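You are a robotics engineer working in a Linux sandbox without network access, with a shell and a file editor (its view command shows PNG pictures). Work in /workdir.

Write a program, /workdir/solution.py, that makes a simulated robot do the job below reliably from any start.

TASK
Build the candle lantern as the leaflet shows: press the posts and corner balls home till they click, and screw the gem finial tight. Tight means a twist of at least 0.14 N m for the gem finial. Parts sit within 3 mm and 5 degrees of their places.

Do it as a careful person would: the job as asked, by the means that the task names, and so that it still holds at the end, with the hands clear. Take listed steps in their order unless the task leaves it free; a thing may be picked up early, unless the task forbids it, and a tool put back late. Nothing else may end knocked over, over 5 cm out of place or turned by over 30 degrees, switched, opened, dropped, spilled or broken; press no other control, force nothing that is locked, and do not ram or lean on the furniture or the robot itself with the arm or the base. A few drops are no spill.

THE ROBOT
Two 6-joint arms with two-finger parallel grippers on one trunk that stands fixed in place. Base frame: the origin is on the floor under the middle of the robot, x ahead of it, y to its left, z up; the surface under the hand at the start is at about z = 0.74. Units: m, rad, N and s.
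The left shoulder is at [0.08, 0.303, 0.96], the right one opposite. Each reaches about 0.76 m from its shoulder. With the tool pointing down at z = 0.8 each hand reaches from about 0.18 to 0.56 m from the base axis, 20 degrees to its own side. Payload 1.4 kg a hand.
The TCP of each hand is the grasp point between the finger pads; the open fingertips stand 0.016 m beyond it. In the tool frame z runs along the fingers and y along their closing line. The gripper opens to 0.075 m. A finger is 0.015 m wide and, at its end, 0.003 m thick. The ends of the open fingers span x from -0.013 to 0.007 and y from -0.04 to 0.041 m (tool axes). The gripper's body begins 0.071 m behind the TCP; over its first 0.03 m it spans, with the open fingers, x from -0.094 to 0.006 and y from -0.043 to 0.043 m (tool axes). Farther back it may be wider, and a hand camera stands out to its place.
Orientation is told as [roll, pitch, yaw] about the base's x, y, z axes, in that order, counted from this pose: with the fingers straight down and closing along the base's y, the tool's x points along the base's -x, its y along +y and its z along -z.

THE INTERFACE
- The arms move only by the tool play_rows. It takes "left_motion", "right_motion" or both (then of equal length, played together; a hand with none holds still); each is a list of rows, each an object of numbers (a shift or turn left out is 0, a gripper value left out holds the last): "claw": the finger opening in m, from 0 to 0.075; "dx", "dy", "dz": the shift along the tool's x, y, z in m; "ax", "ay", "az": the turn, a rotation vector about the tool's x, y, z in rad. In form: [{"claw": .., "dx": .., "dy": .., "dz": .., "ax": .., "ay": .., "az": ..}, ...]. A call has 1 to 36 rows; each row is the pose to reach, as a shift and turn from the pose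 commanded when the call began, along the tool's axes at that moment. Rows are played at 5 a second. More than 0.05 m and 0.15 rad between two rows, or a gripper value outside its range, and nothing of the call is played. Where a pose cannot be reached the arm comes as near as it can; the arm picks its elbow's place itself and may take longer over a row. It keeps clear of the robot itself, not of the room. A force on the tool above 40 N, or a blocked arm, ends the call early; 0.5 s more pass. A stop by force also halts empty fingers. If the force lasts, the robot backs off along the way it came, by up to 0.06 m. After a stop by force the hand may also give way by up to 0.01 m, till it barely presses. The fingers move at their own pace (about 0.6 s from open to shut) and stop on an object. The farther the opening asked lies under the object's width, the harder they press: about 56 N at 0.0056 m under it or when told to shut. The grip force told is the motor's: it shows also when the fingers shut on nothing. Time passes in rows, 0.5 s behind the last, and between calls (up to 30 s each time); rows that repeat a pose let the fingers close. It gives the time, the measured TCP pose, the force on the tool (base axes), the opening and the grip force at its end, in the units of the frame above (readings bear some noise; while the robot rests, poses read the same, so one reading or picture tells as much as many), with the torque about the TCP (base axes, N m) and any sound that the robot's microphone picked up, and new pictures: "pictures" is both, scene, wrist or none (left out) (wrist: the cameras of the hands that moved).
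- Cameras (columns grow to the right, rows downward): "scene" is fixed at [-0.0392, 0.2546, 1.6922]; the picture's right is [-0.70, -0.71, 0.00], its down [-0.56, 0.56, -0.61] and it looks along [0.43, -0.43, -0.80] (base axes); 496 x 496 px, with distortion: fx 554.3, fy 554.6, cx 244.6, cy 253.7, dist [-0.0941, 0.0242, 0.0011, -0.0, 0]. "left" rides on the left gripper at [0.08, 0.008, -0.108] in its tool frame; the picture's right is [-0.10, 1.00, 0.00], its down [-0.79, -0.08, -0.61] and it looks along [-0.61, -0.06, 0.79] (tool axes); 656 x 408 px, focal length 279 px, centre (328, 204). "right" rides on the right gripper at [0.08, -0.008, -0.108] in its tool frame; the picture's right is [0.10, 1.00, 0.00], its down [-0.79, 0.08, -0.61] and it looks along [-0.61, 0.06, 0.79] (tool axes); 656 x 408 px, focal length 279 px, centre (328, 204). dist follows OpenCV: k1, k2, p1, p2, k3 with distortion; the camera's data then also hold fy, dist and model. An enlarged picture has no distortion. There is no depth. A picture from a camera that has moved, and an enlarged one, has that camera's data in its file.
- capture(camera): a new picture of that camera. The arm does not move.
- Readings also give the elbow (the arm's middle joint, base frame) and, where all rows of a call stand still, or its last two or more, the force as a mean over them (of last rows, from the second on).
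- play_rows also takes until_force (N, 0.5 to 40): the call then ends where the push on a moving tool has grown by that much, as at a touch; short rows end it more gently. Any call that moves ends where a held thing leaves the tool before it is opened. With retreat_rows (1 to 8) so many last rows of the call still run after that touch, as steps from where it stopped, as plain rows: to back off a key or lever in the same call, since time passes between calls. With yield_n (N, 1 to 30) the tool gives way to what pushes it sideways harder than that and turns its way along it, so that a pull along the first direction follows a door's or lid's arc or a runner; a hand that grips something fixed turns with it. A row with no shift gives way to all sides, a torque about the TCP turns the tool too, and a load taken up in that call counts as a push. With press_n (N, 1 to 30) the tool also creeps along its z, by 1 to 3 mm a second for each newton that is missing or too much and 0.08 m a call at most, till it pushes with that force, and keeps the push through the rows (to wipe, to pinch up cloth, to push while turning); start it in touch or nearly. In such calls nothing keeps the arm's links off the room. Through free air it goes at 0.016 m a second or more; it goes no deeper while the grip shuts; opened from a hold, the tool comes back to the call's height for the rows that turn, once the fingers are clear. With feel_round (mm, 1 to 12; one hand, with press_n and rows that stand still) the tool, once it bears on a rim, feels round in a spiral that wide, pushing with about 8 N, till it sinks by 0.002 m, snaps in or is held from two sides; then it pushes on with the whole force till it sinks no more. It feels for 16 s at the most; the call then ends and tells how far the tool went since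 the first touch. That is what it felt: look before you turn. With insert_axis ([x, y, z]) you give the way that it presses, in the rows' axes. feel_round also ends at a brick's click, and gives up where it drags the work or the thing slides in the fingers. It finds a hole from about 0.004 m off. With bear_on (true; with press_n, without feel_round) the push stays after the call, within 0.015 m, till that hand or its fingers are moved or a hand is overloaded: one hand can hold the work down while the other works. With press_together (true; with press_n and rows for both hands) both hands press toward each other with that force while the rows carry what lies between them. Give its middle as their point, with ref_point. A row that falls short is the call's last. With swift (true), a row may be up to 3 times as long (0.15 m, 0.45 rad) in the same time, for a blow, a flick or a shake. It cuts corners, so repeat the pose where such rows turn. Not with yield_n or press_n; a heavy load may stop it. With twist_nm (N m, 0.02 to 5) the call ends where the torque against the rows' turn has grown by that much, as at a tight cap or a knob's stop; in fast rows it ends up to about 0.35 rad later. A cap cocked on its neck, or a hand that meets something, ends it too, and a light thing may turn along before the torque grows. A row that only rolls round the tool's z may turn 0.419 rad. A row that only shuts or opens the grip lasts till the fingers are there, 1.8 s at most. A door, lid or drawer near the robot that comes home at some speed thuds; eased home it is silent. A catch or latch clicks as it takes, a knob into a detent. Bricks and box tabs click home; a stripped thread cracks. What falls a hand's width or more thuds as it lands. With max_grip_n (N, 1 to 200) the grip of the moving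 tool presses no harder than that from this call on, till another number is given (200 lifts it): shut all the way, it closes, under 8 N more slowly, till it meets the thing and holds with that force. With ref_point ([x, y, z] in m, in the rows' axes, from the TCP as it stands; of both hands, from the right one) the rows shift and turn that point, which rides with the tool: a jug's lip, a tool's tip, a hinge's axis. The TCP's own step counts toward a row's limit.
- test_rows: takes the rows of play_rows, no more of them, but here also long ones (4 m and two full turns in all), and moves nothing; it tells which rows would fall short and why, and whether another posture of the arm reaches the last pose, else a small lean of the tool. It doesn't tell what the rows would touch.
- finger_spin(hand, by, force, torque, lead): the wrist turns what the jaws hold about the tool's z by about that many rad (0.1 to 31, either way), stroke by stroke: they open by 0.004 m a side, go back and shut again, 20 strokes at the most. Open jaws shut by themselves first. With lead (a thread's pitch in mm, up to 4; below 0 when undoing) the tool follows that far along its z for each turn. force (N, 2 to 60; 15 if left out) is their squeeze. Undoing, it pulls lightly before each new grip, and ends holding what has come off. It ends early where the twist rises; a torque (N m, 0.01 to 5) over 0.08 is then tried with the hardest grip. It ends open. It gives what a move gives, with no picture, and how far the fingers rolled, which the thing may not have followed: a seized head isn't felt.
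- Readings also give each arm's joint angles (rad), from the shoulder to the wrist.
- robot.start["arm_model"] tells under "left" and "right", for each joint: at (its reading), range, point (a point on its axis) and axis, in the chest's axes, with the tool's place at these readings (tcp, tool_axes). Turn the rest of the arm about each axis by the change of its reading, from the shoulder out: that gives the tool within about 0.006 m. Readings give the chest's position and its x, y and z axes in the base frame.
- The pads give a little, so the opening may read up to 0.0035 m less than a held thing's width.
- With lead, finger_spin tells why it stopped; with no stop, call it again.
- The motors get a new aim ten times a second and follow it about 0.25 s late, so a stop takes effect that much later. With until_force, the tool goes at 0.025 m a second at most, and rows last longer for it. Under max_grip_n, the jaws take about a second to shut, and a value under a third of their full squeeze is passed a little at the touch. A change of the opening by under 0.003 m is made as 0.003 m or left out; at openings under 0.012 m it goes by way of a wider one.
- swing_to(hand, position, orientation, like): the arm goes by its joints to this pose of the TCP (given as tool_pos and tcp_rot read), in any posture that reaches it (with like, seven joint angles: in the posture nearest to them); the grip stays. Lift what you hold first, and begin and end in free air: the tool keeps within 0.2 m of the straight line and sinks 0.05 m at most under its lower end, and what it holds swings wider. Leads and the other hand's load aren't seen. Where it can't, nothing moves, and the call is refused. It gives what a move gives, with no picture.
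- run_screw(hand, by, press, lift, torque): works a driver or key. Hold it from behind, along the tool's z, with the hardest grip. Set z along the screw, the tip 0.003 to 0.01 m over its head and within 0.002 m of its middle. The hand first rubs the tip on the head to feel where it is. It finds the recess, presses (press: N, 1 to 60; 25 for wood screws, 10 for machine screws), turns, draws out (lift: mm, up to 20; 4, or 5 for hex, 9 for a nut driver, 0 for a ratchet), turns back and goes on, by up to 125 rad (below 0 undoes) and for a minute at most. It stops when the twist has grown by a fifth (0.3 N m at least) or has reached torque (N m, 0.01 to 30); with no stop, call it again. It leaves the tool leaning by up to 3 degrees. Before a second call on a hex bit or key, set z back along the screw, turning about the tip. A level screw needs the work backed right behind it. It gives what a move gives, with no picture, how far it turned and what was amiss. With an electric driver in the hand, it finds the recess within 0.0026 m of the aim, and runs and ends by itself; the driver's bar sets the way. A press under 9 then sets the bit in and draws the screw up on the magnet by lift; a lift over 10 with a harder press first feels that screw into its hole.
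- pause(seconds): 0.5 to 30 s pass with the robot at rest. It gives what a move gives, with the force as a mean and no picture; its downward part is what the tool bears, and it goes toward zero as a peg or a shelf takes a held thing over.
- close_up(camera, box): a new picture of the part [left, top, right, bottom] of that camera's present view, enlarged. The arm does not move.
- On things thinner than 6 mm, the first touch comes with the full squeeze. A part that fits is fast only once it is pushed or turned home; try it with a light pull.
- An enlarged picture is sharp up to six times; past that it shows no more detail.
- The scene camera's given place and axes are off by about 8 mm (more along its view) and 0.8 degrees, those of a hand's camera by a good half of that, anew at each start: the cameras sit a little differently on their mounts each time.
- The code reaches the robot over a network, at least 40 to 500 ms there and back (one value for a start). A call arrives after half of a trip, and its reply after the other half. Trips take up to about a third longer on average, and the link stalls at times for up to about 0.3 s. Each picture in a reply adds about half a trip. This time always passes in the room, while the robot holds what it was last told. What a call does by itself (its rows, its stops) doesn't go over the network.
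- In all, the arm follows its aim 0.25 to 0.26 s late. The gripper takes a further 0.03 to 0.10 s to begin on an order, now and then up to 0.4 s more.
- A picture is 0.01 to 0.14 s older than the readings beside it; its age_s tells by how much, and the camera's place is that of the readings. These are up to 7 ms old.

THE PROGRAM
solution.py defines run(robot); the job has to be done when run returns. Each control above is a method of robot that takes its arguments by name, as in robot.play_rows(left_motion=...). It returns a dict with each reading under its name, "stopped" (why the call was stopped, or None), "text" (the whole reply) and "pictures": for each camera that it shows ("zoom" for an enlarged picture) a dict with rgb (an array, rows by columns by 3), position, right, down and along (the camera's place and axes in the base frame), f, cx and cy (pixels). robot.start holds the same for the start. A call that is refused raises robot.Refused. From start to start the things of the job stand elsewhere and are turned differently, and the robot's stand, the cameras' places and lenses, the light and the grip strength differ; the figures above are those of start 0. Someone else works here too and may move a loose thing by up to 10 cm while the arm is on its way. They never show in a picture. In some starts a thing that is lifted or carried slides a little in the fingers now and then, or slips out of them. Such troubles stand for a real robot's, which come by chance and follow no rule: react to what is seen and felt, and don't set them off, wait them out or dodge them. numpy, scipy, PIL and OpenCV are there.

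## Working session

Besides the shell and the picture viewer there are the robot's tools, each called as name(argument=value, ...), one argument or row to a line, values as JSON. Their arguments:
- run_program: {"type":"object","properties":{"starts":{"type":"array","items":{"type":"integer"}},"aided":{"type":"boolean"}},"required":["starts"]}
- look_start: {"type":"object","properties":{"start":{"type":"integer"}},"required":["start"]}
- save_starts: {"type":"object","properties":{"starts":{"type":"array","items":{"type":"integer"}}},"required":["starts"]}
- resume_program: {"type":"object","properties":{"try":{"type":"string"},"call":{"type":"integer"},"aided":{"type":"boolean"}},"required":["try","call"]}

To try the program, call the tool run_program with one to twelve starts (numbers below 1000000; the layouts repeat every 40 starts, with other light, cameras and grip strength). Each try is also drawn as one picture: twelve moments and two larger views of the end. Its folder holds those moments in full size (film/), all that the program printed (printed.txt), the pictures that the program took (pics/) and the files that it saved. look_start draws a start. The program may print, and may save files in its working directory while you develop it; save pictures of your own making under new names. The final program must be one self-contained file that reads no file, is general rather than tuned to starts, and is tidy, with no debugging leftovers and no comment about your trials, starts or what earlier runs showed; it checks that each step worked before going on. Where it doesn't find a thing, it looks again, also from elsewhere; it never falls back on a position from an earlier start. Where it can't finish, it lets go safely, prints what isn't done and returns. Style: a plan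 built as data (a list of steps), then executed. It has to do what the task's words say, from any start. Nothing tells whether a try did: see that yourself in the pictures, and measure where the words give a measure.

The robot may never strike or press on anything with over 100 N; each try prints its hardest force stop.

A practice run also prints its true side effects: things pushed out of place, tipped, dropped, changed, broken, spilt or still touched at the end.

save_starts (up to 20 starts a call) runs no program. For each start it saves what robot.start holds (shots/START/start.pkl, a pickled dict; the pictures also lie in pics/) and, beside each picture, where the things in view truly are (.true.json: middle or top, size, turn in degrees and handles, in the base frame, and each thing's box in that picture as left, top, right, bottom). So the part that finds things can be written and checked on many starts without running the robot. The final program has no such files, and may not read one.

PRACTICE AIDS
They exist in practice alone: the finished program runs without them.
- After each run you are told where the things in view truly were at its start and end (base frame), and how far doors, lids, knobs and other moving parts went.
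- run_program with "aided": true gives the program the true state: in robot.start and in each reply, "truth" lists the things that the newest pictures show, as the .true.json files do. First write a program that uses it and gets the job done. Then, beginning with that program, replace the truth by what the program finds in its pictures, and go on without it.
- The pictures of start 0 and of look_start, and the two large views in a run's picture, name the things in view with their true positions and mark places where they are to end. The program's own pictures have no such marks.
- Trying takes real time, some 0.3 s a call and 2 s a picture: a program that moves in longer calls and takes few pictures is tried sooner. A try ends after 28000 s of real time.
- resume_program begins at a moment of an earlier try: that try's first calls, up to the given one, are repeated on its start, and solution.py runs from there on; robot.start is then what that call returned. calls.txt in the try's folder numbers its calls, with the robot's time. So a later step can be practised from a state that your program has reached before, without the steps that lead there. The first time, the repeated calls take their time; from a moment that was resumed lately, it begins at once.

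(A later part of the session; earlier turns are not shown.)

```bash
cd /workdir && grep -v "^\[[0-9 ]*s\]     " runs/014_start3/log.txt | cut -c1-200 | sed 's/  */ /g' | awk 'NR>4' | head -190
```

```text
[5 3 1s] test_rows left hand would fall short: row 1 (row 1: joint 4 at its end (1 is at the shoulder); short by 0.046 m and 2.164 rad; another posture of the arm reaches the last pose)
[7 9 1s] play_rows l 20 [ 42.8 544.77 -47.84 -2.02 -1.3 -51.73] F[4. 3. 2.] T[0.04 0.05 0.07] w14.0 
[8 11 1s] play_rows r 6 [-117.38 27.71 -33.56 0.11 -6.1 8.59] F[-2. -0. -1.] T[0.03 0.02 0.07] w14.0 
[10 11 2s] examine plinth sup 0.67 seen 0.62 col 1.00 [ 0.38 -0.1 0.75] tilt 2/0
[12 16 3s] play_rows r 12 [ 108.35 -310.84 -18.29 3.38 3.49 42.96] F[ 6. -5. 3.] T[-0.05 -0.03 -0.04] w14.0 
[13 19 3s] play_rows l 12 [ 170.71 -281.26 17.53 2.91 -6.25 8.55] F[ 2. 1. -0.] T[ 0. 0.03 -0.02] w14.0 
[14 19 3s] measure l plinth None sup 0.00 seen 0.00 surp -1 moved [ 0. 0. 0. 0. -0. -0.] z1.0
[16 23 4s] play_rows l 12 [-127.08 302.96 -15.84 -2.51 5.9 -8.5 ] F[-4. -6. -4.] T[0.06 0. 0.02] w14.0 
[17 26 4s] play_rows r 9 [ 77. 121.26 27.06 0.28 5.71 -51.43] F[ 2. -1. 1.] T[ 0. -0.01 -0.01] w14.0 
[18 26 4s] measure r plinth True sup 0.61 seen 0.90 surp 1 moved [ 2. -1.6 0.2 -0.1 -0.4 0.1] z1.0
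[18 26 5s] examine rack sup 0.06 seen 0.60 col 0.64 [ 0.42 -0.4 0.81] tilt 0/0
[20 30 5s] play_rows r 9 [ 46.52 -137.23 -29.1 -0.15 -6.55 50.9 ] F[ 2. -1. 2.] T[-0.05 0.04 0.04] w14.0 
[21 33 5s] play_rows l 13 [ 76.75 -288.43 17.4 2.4 -0.08 78.34] F[6. 0. 2.] T[0.06 0.09 0.05] w14.0 
[22 33 5s] measure l plinth True sup 0.51 seen 0.90 surp 6 moved [ 0.3 -2.4 -3.3 -1.6 -1.3 -0.9] z1.0
[22 33 6s] examine rack sup 0.54 seen 0.74 col 0.76 [0.35 0.13 0.81] tilt 0/0
[22 33 7s] examine tray sup 0.34 seen 0.71 col 0.57 [0.35 0.12 0.76] tilt 1/0
[23 33 7s] examine frame sup 0.81 seen 0.66 col 0.96 [ 0.38 -0.29 0.76] tilt 0/0
[24 33 8s] examine roof sup 0.86 seen 0.64 col 0.93 [ 0.45 -0.47 0.78] tilt 0/0
[25 33 11s] examine candle sup 0.19 seen 0.74 col 1.00 [ 0.34 -0.03 0.78] tilt 83/90
[26 33 11s] examine candle sup 0.33 seen 0.83 col 1.00 [ 0.41 -0.1 0.77] tilt 86/90
[27 33 12s] examine candle sup 0.35 seen 0.97 col 0.67 [ 0.39 -0.18 0.79] tilt 80/90
[28 33 13s] examine ball 1 sup 0.27 seen 0.30 col 0.81 [ 0.31 -0.26 0.75] tilt 12/0
[30 46 13s] play_rows l 13 [263.5 146.08 -18.94 -2.82 -1.15 -76.38] F[-3. -4. -3.] T[ 0.02 -0.06 -0.05] w14.0 
[31 51 13s] play_rows r 21 [447.8 352.68 -7.86 -2.87 7.47 -37.31] F[1. 1. 2.] T[-0.03 0.01 0.05] w14.0 
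[32 51 14s] measure r plinth True sup 0.61 seen 0.75 surp 0 moved [-1.4 -2.5 -0.2 -0.2 0. -0.1] z1.0
[32 51 14s] measure r rack True sup 0.50 seen 0.79 surp 4 moved [-2. 1.3 2.4 0.3 0.2 0.2] z1.0
[32 51 14s] examine tray sup 0.75 seen 0.50 col 0.50 [ 0.35 -0.38 0.76] tilt 1/0
[32 51 15s] examine tray sup 0.13 seen 0.62 col 0.33 [0.37 0.11 0.76] tilt 0/0
[33 51 17s] examine cup sup 0.83 seen 1.00 col 1.00 [ 0.24 -0.29 0.76] tilt 0/0
[34 51 19s] examine candle sup 0.31 seen 0.75 col 0.90 [ 0.32 -0.09 0.77] tilt 81/90
[35 51 19s] examine candle sup 0.39 seen 0.76 col 0.93 [ 0.33 -0.16 0.77] tilt 92/90
[36 51 21s] examine ball 1 sup 0.72 seen 0.88 col 1.00 [ 0.37 -0.41 0.76] tilt 6/0
[37 51 21s] examine ball 2 sup 0.19 seen 0.70 col 0.90 [0.32 0.21 0.76] tilt 1/0
[38 51 22s] examine ball 2 sup 0.18 seen 0.82 col 0.63 [ 0.21 -0.27 0.76] tilt 5/0
[40 65 22s] play_rows r 17 [-118.81 -466.2 -20.63 8.77 6.93 -38.41] F[ 3. -1. 1.] T[-0.02 -0.05 -0.06] w14.0 
[41 65 22s] measure r plinth True sup 0.62 seen 0.42 surp 1 moved [ 1.6 -1.1 -0.4 -0. -0.1 -0.2] z1.0
[41 65 22s] measure r rack True sup 0.61 seen 0.45 surp 1 moved [-0.7 0.1 0.5 0.1 0. 0.1] z1.0
[41 65 23s] examine tray sup 0.36 seen 0.07 col 0.70 [ 0.49 -0.21 0.76] tilt 0/0
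[41 65 23s] examine tray sup 0.80 seen 0.46 col 0.47 [ 0.35 -0.39 0.76] tilt 1/0
[42 65 24s] examine candle sup 0.79 seen 1.00 col 0.90 [ 0.23 -0.39 0.79] tilt 1/0
[43 65 26s] examine finial sup 0.73 seen 0.94 col 0.97 [ 0.21 -0.46 0.76] tilt 0/0
[44 65 27s] examine ball 2 sup 0.91 seen 0.93 col 1.00 [ 0.34 -0.47 0.76] tilt 0/0
[45 65 27s] examine ball 3 sup 0.88 seen 0.94 col 1.00 [ 0.32 -0.51 0.76] tilt 0/0
[47 75 28s] play_rows r 13 [ 46.35 -81.57 -20.94 -5.52 -9.98 77.91] F[-4. 5. -4.] T[ 0.03 -0.05 0.07] w14.0 
[48 77 28s] play_rows l 10 [ 89.69 -148.75 26.21 1.22 3.38 57.87] F[ 2. 1. -0.] T[-0.02 0.04 0.06] w14.0 
[49 77 28s] measure l plinth True sup 0.50 seen 0.32 surp 1 moved [ 1.4 0.8 -0.9 0.2 -0.3 -0.1] z1.0
[49 77 28s] measure l rack True sup 0.55 seen 0.61 surp 5 moved [-0.4 3.1 2.7 0.4 -0.1 0. ] z1.0
[49 77 29s] examine tray sup 0.36 seen 0.48 col 0.60 [0.38 0.11 0.75] tilt 0/0
[51 82 29s] play_rows l 10 [ 76.96 158.6 -35.38 -1.77 -4.17 -57.25] F[-2. -4. -3.] T[0.05 0.04 0.09] w14.0 
[52 84 30s] play_rows r 7 [ 32.08 170.19 23.76 -1.89 5.24 7.3 ] F[ 0. -1. 2.] T[-0.01 0.03 0.05] w14.0 
[53 84 30s] measure r plinth None sup 0.00 seen 0.00 surp -1 moved [-0. -0. 0. -0. -0. 0.] z1.0
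[53 84 30s] measure r rack None sup 0.00 seen 0.00 surp -1 moved [-0. -0. 0. -0. 0. -0.] z1.0
[53 84 30s] examine tray sup 0.73 seen 0.48 col 0.68 [ 0.35 -0.39 0.76] tilt 1/0
[54 84 31s] examine ball 4 sup 0.84 seen 0.94 col 1.00 [ 0.29 -0.42 0.76] tilt 0/0
[54 84 31s] CHECKPOINT cup in the ring
[55 84 31s] FETCH cup right cost 1.5 tilt 0
[56 91 31s] play_rows r 19 [ 165.97 -28.47 180.34 1.9 -0.52 -118.7 ] F[ 2. -0. 0.] T[ 0.03 0.06 -0.02] w64.7 
[57 91 32s] measure r cup True sup 0.78 seen 0.98 surp 6 moved [ 0.7 2.3 2.8 0.6 -0.8 2.5] z3.7
[58 91 32s] measure r right True sup 0.80 seen 0.92 surp 0 moved [-0.1 -0.1 0.1 0. 0. 0. ] z2.5
[59 93 32s] play_rows r 3 [ 1.42 2.45 19.68 0.57 -0.8 -2.62] {'until_force': 18} F[0. 0. 1.] T[-0.01 0.07 -0.05] w64.7 
[60 93 32s] measure r cup True sup 0.73 seen 1.00 surp 0 moved [ 0.2 0.3 0.3 0.1 -0.1 0.6] z3.4
[61 93 32s] measure r right True sup 0.82 seen 0.92 surp 0 moved [-0. -0. 0. 0. 0. 0.] z2.5
[62 95 32s] play_rows r 2 [ 1.69 1.1 13.25 -0.41 0.01 -0.11] {'until_force': 18} F[-5. -0. 1.] T[-0.04 0. -0.07] w64.7 
[63 96 32s] play_rows r 1 [-1.25 -1.5 -0.66 -0.07 0.02 0.03] {'until_force': 18} F[-2. -0. 0.] T[-0.03 0.01 0.02] w64.7 
[64 97 32s] play_rows r 2 [0. 0. 0. 0. 0. 0.] F[-1. -0. -0.] T[-0.03 0. 0.03] w51.0 
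[65 100 33s] play_rows r 8 [ -2.25 -0.88 -35.63 0.03 -0.03 -0. ] F[-0. 0. -3.] T[-0.02 -0.06 -0.05] w50.7 
[66 100 33s] measure r cup True sup 0.75 seen 0.86 surp 15 moved [ 0.5 0.2 -13.7 -0.2 -0.9 0. ] z3.3
[66 100 33s] PLACE costs [0.25 0.25 0.26]
[67 104 33s] play_rows r 18 [-223.46 -25.72 -4.09 -1.62 -1.06 106.65] F[-1. -1. 2.] T[ 0. 0.05 -0.01] w50.7 
[68 104 33s] measure r cup True sup 0.69 seen 0.90 surp 1 moved [ 0.3 -0.3 -0.4 -0.3 -0.2 -0. ] z3.5
[69 104 34s] measure r plinth True sup 0.52 seen 0.65 surp 1 moved [-1.1 -0.4 -1.1 -0.1 0.2 -0.1] z1.6
[69 104 34s] ALIGN [ -3.98 -0.16 -15.13 -0.11 1.25 -0.33]
[70 107 34s] play_rows r 4 [ 2.19 -3.75 15.2 0.99 0.84 0.39] F[-3. 0. 2.] T[-0.05 0.06 -0.02] w50.7 
[71 108 34s] play_rows r 1 [-0.66 1.09 -0.81 -0.08 0.05 -0.05] F[-2. -1. -0.] T[-0.02 -0.01 -0.02] w50.7 
[72 109 34s] play_rows r 1 [-1.27 1.39 -1.93 -0.25 -0.06 -0.06] F[-2. -1. 0.] T[ 0.04 -0.05 -0.01] w50.7 
[73 110 34s] play_rows r 1 [ 0.2 -0.66 -0.15 -0.21 0.05 -0.11] F[ 5. 2. -1.] T[0.01 0.04 0. ] w50.7 
[74 110 34s] measure r cup True sup 0.78 seen 0.90 surp 2 moved [-0.3 0.3 0.2 0.5 0.5 0. ] z3.5
[75 110 35s] measure r plinth True sup 0.59 seen 0.68 surp 2 moved [ 0.4 -0.9 0.4 0.1 0. -0.1] z1.5
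[75 110 35s] ALIGN [ 0.98 -1.64 2.16 -0.45 -0.62 -0.03]
[76 112 35s] play_rows r 1 [-1.33 -0.34 -2.23 -0.12 -0.77 0.01] F[ 1. 0. -1.] T[ 0.01 -0.04 -0.02] w50.7 
[77 113 35s] play_rows r 1 [-0.78 0.4 -1.87 -0.36 -0.4 0.06] F[1. 2. 0.] T[ 0. 0. -0.02] w50.7 
[78 114 35s] play_rows r 1 [-0.23 -0.54 0.28 0.09 -0.23 0. ] F[ 2. 1. -1.] T[0.06 0.03 0.01] w50.7 
[79 114 35s] play_rows r 1 [ 1.44 -0.36 1.3 0.08 0.45 0.15] F[2. 1. 0.] T[-0.04 0. -0.01] w50.7 
[80 115 35s] play_rows r 1 [ 0.31 1.58 -0.5 -0.04 0.16 0.12] F[-2. -2. -0.] T[-0.03 -0.07 0.03] w50.7 
[81 115 35s] measure r cup True sup 0.69 seen 0.90 surp 1 moved [ 0.3 -0.2 -0.1 -0.4 -0.4 -0. ] z3.5
[82 115 36s] measure r plinth True sup 0.52 seen 0.68 surp 1 moved [-0.3 0.5 -0.2 0. 0.1 0. ] z1.5
[82 115 36s] ALIGN [-0.22 0.92 -0.16 0.46 0.42 0.22]
[83 117 36s] play_rows r 1 [ 0.37 0.42 0.17 -0.04 0.62 -0.21] F[ 2. 1. -0.] T[-0.06 0.01 -0.05] w50.7 
[84 118 36s] play_rows r 1 [ 0.88 -0.64 2.02 0.19 0.2 -0.34] F[1. 1. 1.] T[ 0. 0.03 -0.02] w50.7 
[85 119 36s] play_rows r 1 [-0.97 -1.18 2.02 0.35 0.06 -0.01] F[-0. -1. 1.] T[-0.02 0.05 0. ] w50.7 
[86 120 36s] play_rows r 1 [-0.6 0.45 -0.89 0.05 -0.2 0.37] F[-4. -3. 1.] T[ 0.05 -0.02 0.06] w50.7 
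[87 121 36s] play_rows r 1 [-0.88 0.48 -1.2 -0.06 -0.19 0.14] F[-2. -1. -0.] T[0. 0. 0.02] w50.7 
[88 121 36s] measure r cup True sup 0.70 seen 0.90 surp 0 moved [ 0. -0.1 -0.1 -0.1 -0. -0. ] z3.5
[89 121 37s] measure r plinth True sup 0.54 seen 0.69 surp 2 moved [ 0.2 -1.3 -0.2 -0.1 0.1 -0.2] z1.5
[89 121 37s] ALIGN [ 0.23 -1.42 0.37 -0.18 -0.11 -0.19]
[90 123 37s] play_rows r 1 [-1.05 -0.79 -0.43 0.06 -0.21 0.19] F[-1. 0. -2.] T[ 0.04 0. -0.03] w50.7 
[91 124 37s] play_rows r 3 [ 0.24 -0.84 8.93 0.02 -0.09 0.02] {'until_force': 12} F[-0. 0. 1.] T[-0.01 0.05 0.03] w50.7 
[91 124 37s] DOWN [-1.99 0.39 -2.93 -0.02 0.54 0.29]
[92 125 37s] play_rows r 2 [ 1.46 -1.25 3.98 0.41 0.39 -0.26] {'until_force': 12} F[ 1. -0. 2.] T[-0.06 0.01 0.02] w50.7 
[92 125 37s] DOWN [ 0.24 0.16 0.68 0.18 -0.05 0.12]
[93 125 37s] measure r cup True sup 0.80 seen 0.76 surp 1 moved [-0.1 0.1 0.1 0.1 0.1 -0. ] z3.5
[94 125 38s] measure r plinth True sup 0.60 seen 0.67 surp 1 moved [-0.2 0.5 -0.1 0. 0. 0.1] z1.5
[94 125 38s] IN [ 0.28 0.63 0.24 0.02 -0.18 0.23]
[95 127 38s] play_rows r 2 [0. 0. 0. 0. 0. 0.] F[-1. 0. 0.] T[-0.02 0. -0.02] w58.8 
[96 129 38s] play_rows r 5 [ 0.56 2.12 -35.28 -0.02 -0.01 -0. ] F[-5. -2. -1.] T[ 0.02 -0.03 -0.02] w58.8 
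[97 129 39s] measure r plinth True sup 0.53 seen 0.72 surp 0 moved [ 0.4 -0.6 -0.1 -0.1 -0. -0.1] z1.6
[98 129 39s] measure r cup True sup 0.90 seen 0.87 surp 0 moved [-0.8 -0.4 -0. 0.1 -0. 0. ] z3.9
[98 129 39s] SEATED True [-0.84 0.05 -0.02 0.05 -0.04 -0. ]
[98 129 39s] CHECKPOINT candle in the cup
[99 129 39s] FETCH candle right cost 1.1 tilt 1
[100 134 39s] play_rows r 13 [-112.41 -297.1 -16.57 1.12 -3.12 -29.62] F[0. 1. 4.] T[ 0.01 0.07 -0.02] w50.7 
[101 134 40s] measure r candle True sup 0.68 seen 0.98 surp 14 moved [-0.9 0.2 -0.3 -0.6 -0.4 -5.4] z4.0
[102 134 40s] measure r right True sup 0.73 seen 1.00 surp 0 moved [ 0.1 -0. -0.1 -0. -0. -0. ] z2.5
[103 137 40s] play_rows r 4 [ 5.27 -0.54 24.95 0.54 -0.2 5.34] {'until_force': 18} F[ 4. -2. -0.] T[ 0.01 0.07 -0.03] w50.7 
[104 137 40s] measure r candle True sup 0.67 seen 0.97 surp 2 moved [ 0.9 -0.5 0.3 -0.2 -0.3 -2.7] z3.5
[105 137 40s] measure r right True sup 0.81 seen 1.00 surp 0 moved [ 0. -0. -0.1 -0. 0. 0. ] z2.5
[106 139 40s] play_rows r 2 [ 0.33 -0.71 11.93 0.16 -0.44 3.01] {'until_force': 18} F[0. 0. 2.] T[0. 0.01 0.01] w50.7 
[107 140 40s] play_rows r 2 [0. 0. 0. 0. 0. 0.] F[1. 0. 1.] T[0.02 0.04 0. ] w36.4 
[108 143 40s] play_rows r 8 [ -2.78 1.6 -35.26 -0.01 -0.01 -0. ] F[-1. -1. -2.] T[-0.02 -0.02 0.02] w36.4 
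[109 143 41s] measure r candle True sup 0.77 seen 0.79 surp 1 moved [ 0.5 -0.6 -0. -0.4 -0.2 -0. ] z3.2
[109 143 41s] PLACE costs [0.51 0.51 0.51]
[110 146 41s] play_rows r 12 [ -7.67 319.12 -8.48 -1.23 3.29 21.3 ] F[1. 1. 2.] T[0.01 0.04 0.02] w36.4 
[111 146 41s] measure r candle True sup 0.69 seen 0.78 surp 0 moved [-0. 0. -0. 0.1 0.1 0. ] z3.2
[112 146 41s] measure r cup True sup 0.93 seen 0.59 surp 0 moved [-0.5 0.2 -0.6 0. 0.1 0. ] z4.0
[112 146 41s] ALIGN [ -4.76 1.68 -12.54 -0.22 0.73 -0.13]
[113 149 41s] play_rows r 4 [ 4.41 -2.62 12.61 0.7 0.42 0.16] F[ 4. 2. -1.] T[ 0. -0.02 -0.03] w36.4 
[114 150 41s] play_rows r 1 [ 0.24 1.35 -0.19 -0.49 0.01 -0.08] F[3. 1. 1.] T[-0.01 0.05 0.05] w36.4 
[115 150 42s] measure r candle True sup 0.72 seen 0.77 surp 0 moved [-0. 0. -0. 0.1 0. -0. ] z3.2
[116 150 42s] measure r cup True sup 0.93 seen 0.55 surp 0 moved [-0.1 0.3 -0.1 0.1 0. 0. ] z3.9
[116 150 42s] ALIGN [-0.1 -0.33 1.18 -0.05 -0.09 0.02]
[117 151 42s] play_rows r 2 [-0.17 -0.79 7.85 -0.03 -0.1 -0.02] {'until_force': 12} F[ 1. -0. 1.] T[-0.05 0.03 0.02] w36.4 
[117 151 42s] DOWN [ -0.03 -0.3 -17.85 -0.1 0.2 0.03]
[118 153 42s] play_rows r 5 [-0.44 -1.36 18.97 0.21 0.08 -0.02] {'until_force': 12} F[ 0. -0. 4.] T[-0.08 0.02 0.02] w36.4 
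[118 153 42s] DOWN [-0.12 -1.08 -1.3 -0.09 0.19 0.02]
[119 153 42s] measure r candle True sup 0.63 seen 0.47 surp 0 moved [ 0.1 -0. -0. 0. -0.1 0. ] z3.2
[120 153 43s] measure r cup True sup 0.76 seen 0.47 surp 1 moved [0. 0.6 0.1 0.1 0. 0. ] z3.6
[120 153 43s] IN [ 0. -0.97 -1.56 -0.06 0.22 0.09]
[121 155 43s] play_rows r 2 [0. 0. 0. 0. 0. 0.] F[ 0. -0. 0.] T[-0.01 0. 0.02] w44.5 
[122 157 43s] play_rows r 5 [ 0.49 1.98 -35.21 0.01 -0. -0. ] F[-4. -2. -3.] T[ 0.01 -0.08 0.01] w44.5 
[123 157 43s] measure r cup True sup 0.83 seen 0.57 surp 0 moved [-0.1 -0.4 -0. -0. 0.1 -0. ] z4.0
[124 157 43s] measure r candle True sup 0.60 seen 0.70 surp 2 moved [-0.3 -0.2 1.5 -1.1 -1.4 0. ] z3.8
[124 157 43s] SEATED True [ 0.33 -0.15 1.36 1.59 -0.73 -0. ]
[124 157 43s] CHECKPOINT far left post
[125 163 44s] play_rows r 18 [-222.61 -406.15 -191.38 2.31 -4.6 7.29] F[ 4. -4. 1.] T[-0.01 -0.02 -0.05] w44.5 
[126 163 44s] FETCH post 2 left cost 0.9 tilt 0
[127 168 44s] play_rows l 22 [ 348.92 -401.85 82.19 9.92 -1.58 139.2 ] F[ 0. -1. 2.] T[0.04 0.05 0.02] w31.1 
[128 168 45s] measure l post 2 True sup 0.61 seen 0.70 surp 2 moved [-3.7 5. -1.6 -0.3 0.5 0.1] z4.1
[129 168 45s] measure l left True sup 0.82 seen 1.00 surp 1 moved [-0. -0.4 -0.7 0. -0. -0.1] z2.6
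[130 171 45s] play_rows l 4 [ 4.58 -6.96 25.88 0.64 0.07 0.68] {'until_force': 18} F[-4. 5. -1.] T[ 0.03 -0.06 0.04] w31.1 
[131 171 46s] measure l post 2 True sup 0.61 seen 0.70 surp 3 moved [-1.1 1.1 -0.6 0.6 0.1 0.1] z3.6
[132 171 46s] measure l left True sup 0.84 seen 1.00 surp 0 moved [ 0. -0.1 -0.1 0. -0. -0. ] z2.6
[133 173 46s] play_rows l 2 [-0.74 -2.1 12.36 0.21 0.42 -0.2 ] {'until_force': 18} F[ 0. -1. 1.] T[ 0.06 0.04 -0.03] w31.1 
[134 174 46s] play_rows l 1 [ 1.49 -0.78 -0.25 0.15 0.02 -0.38] {'until_force': 18} F[ 0. -1. 0.] T[-0.01 0.04 -0.04] w31.1 
[135 175 46s] play_rows l 2 [0. 0. 0. 0. 0. 0.] F[ 1. -1. 2.] T[ 0.01 0.02 -0.03] w17.4 
[136 178 46s] play_rows l 8 [ -1.77 0.52 -35.23 -0.04 -0.03 0. ] F[ 1. 1. -1.] T[-0.01 -0.03 0.01] w17.4 
[137 178 46s] measure l post 2 True sup 0.61 seen 0.64 surp 2 moved [ 1.3 0.1 0.3 0.1 -0.8 0.9] z3.3
[137 178 47s] PLACE costs [ 0.32 0.43 1000000. ]
[138 181 47s] play_rows l 11 [-86.54 76.62 9.18 -0.38 0.29 61.07] F[-2. 3. -1.] T[-0.01 0.02 0.05] w17.4 
[139 181 47s] measure l post 2 True sup 0.59 seen 0.70 surp 0 moved [0.1 0.1 0.1 0. 0. 0. ] z3.3
[140 181 48s] measure l plinth True sup 0.67 seen 0.61 surp 2 moved [-0.4 0.3 -2.3 -0. 0.4 0.1] z2.4
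[140 181 48s] ALIGN [ 1.04 -0.01 -15.76 0.47 0.34 -0.38]
[141 184 48s] play_rows l 4 [ 1.27 0.48 15.98 0.59 -0.07 0.37] F[ 0. -0. 1.] T[-0.01 0.05 0.03] w17.4 
[142 185 48s] play_rows l 1 [ 0.61 -2.36 1.81 0.15 -0.23 0.02] F[1. 0. 0.] T[0.01 0.02 0.01] w17.4 
[143 186 48s] play_rows l 1 [-0.13 0.39 -2.7 -0.21 0.09 -0.3 ] F[ 6. -8. -0.] T[ 0.02 0.07 -0.05] w17.4 
[144 187 48s] play_rows l 1 [ 0.55 -0.24 -1.38 -0.21 -0.02 -0.36] F[-7. 8. -1.] T[-0.04 -0.02 -0.05] w17.4 
[145 188 48s] play_rows l 1 [ 0.34 0.82 0.03 -0.44 0.08 -0.07] F[ 4. -4. 0.] T[0.04 0.06 0.01] w17.4 
[146 188 48s] measure l post 2 True sup 0.58 seen 0.64 surp 0 moved [-0. 0.1 0. 0.1 0. 0. ] z3.3
[147 188 49s] measure l plinth True sup 0.61 seen 0.60 surp 1 moved [ 1.2 0.3 -0.3 -0.1 0. 0.2] z2.3
[147 188 49s] ALIGN [ 1.46 -0.3 2.09 -0.2 -0.08 -0.13]
[148 190 49s] play_rows l 1 [ 1.2 0.74 -2.16 -0.22 -0.01 0.14] F[-6. 6. -2.] T[-0.07 -0.04 0.01] w17.1 
[149 191 49s] play_rows l 1 [ 0.08 0.46 -0.8 -0.3 -0.11 0.18] F[-0. -0. -1.] T[ 0.03 -0.03 0.02] w17.1 
[150 192 49s] play_rows l 1 [ 0.34 -0.32 -0.18 0.05 0. 0.2 ] F[ 3. -3. 0.] T[0.03 0.02 0.03] w17.1 
[151 192 49s] play_rows l 1 [-0.83 -0.84 1.78 0.61 -0.03 -0.2 ] F[-2. 1. -1.] T[-0.01 -0.03 -0.01] w17.1 
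[152 193 49s] play_rows l 1 [-0.34 0.1 2.11 0.33 -0.09 -0.2 ] F[-3. 4. -1.] T[-0.03 -0.06 0.01] w17.1 
[153 193 49s] measure l post 2 True sup 0.58 seen 0.70 surp 0 moved [0. 0.1 0.1 0. 0. 0. ] z3.3
[154 193 50s] measure l plinth True sup 0.63 seen 0.60 surp 1 moved [ 0.2 0.8 -0.7 0. 0.1 0.1] z2.4
[154 193 50s] ALIGN [-0.59 1.32 -3.39 0.28 0.04 0.04]
[155 195 50s] play_rows l 1 [-0. -1.23 3.42 0.27 0.1 -0.05] F[-0. 0. 1.] T[0.03 0. 0. ] w17.1 
[156 196 50s] play_rows l 1 [ 0.43 -0.82 0.34 -0.16 0.07 -0.16] F[1. 0. 0.] T[ 0. 0.03 -0.01] w17.1 
[157 197 50s] play_rows l 1 [ 0.41 -0.79 -0.07 -0.16 0.07 -0.16] F[ 2. -2. 1.] T[ 0. 0. -0.02] w17.1 
[158 198 50s] play_rows l 1 [-0.4 0.41 -1.54 -0.27 0.06 0.14] F[-3. 4. -2.] T[-0.04 0. -0.04] w17.1 
[159 199 50s] play_rows l 1 [ 0.41 1.78 -2.36 -0.28 0.07 0.04] F[ 4. -6. 0.] T[ 0.05 0.12 -0.01] w17.1 
[160 199 51s] measure l post 2 True sup 0.58 seen 0.64 surp 0 moved [-0.1 0.1 -0. 0.1 0. -0.1] z3.3
[161 199 51s] measure l plinth True sup 0.61 seen 0.59 surp 0 moved [ 0.7 0.2 0. -0. -0. 0.1] z2.4
[161 199 51s] ALIGN [-0.13 -0.15 0.03 0.08 -0.01 0. ]
[162 202 51s] play_rows l 3 [-0.12 -0.27 9.03 0.08 0.04 -0. ] {'until_force': 12} F[-0. -1. 0.] T[ 0.04 0.02 -0.05] w17.1 
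[162 202 51s] DOWN [ -1.14 1.04 -11.51 0.23 0.28 0.07]
[163 203 51s] play_rows l 4 [-0.12 -1.65 12.6 0.36 -0.15 -0.07] {'until_force': 12} F[-6. 6. 1.] T[-0.06 0.05 -0.05] w17.1 
[163 203 51s] DOWN [-0.92 -0.16 -2.78 0.26 0.39 -0.24]
[164 206 51s] play_rows l 12 [0. 0. 0. 0. 0. 0.] {'press_n': 25, 'insert_axis': [-0.004305593616402023, 0.0018906407936664954, 0.999988943609378]} F[-4. 2. 19.] T[ 0.14 0.45 -0.06] w17.1 {'heard': '
```

```bash
cd /workdir && ls && wc -l src/*.py dev/*.py
```

```text
dev
log.txt
mont.py
pics
runs
shots
solution.py
src
start0
tmp
    89 src/a_geom.py
   138 src/b_shape.py
   182 src/c_parts.py
   303 src/d_vision.py
    79 src/e_kin.py
   103 src/f_belief.py
   179 src/g_arm.py
   140 src/h_room.py
   243 src/i_station.py
    94 src/j_grasps.py
   201 src/k_skills.py
    27 src/l_plan.py
    20 dev/e1.py
    20 dev/e2.py
    31 dev/e3.py
    33 dev/e4.py
    22 dev/e5.py
    11 dev/e6.py
    18 dev/e7.py
    19 dev/e8.py
    55 dev/ex2.py
    95 dev/exlib.py
    92 dev/geo0.py
    73 dev/hook.py
    11 dev/lay.py
     7 dev/load.py
     8 dev/m1.py
    24 dev/m2.py
    10 dev/ov.py
    20 dev/plat.py
    27 dev/plat2.py
    26 dev/shapefit.py
    14 dev/t1.py
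    19 dev/t10.py
    15 dev/t11.py
    31 dev/t12.py
    15 dev/t13.py
    28 dev/t14.py
     9 dev/t15.py
    21 dev/t16.py
     6 dev/t17.py
    18 dev/t18.py
    17 dev/t19.py
    11 dev/t2.py
    16 dev/t3.py
    15 dev/t4.py
    34 dev/t5.py
     8 dev/t6.py
    13 dev/t7.py
     6 dev/t8.py
    57 dev/t9.py
     9 dev/truth.py
  2762 total
```

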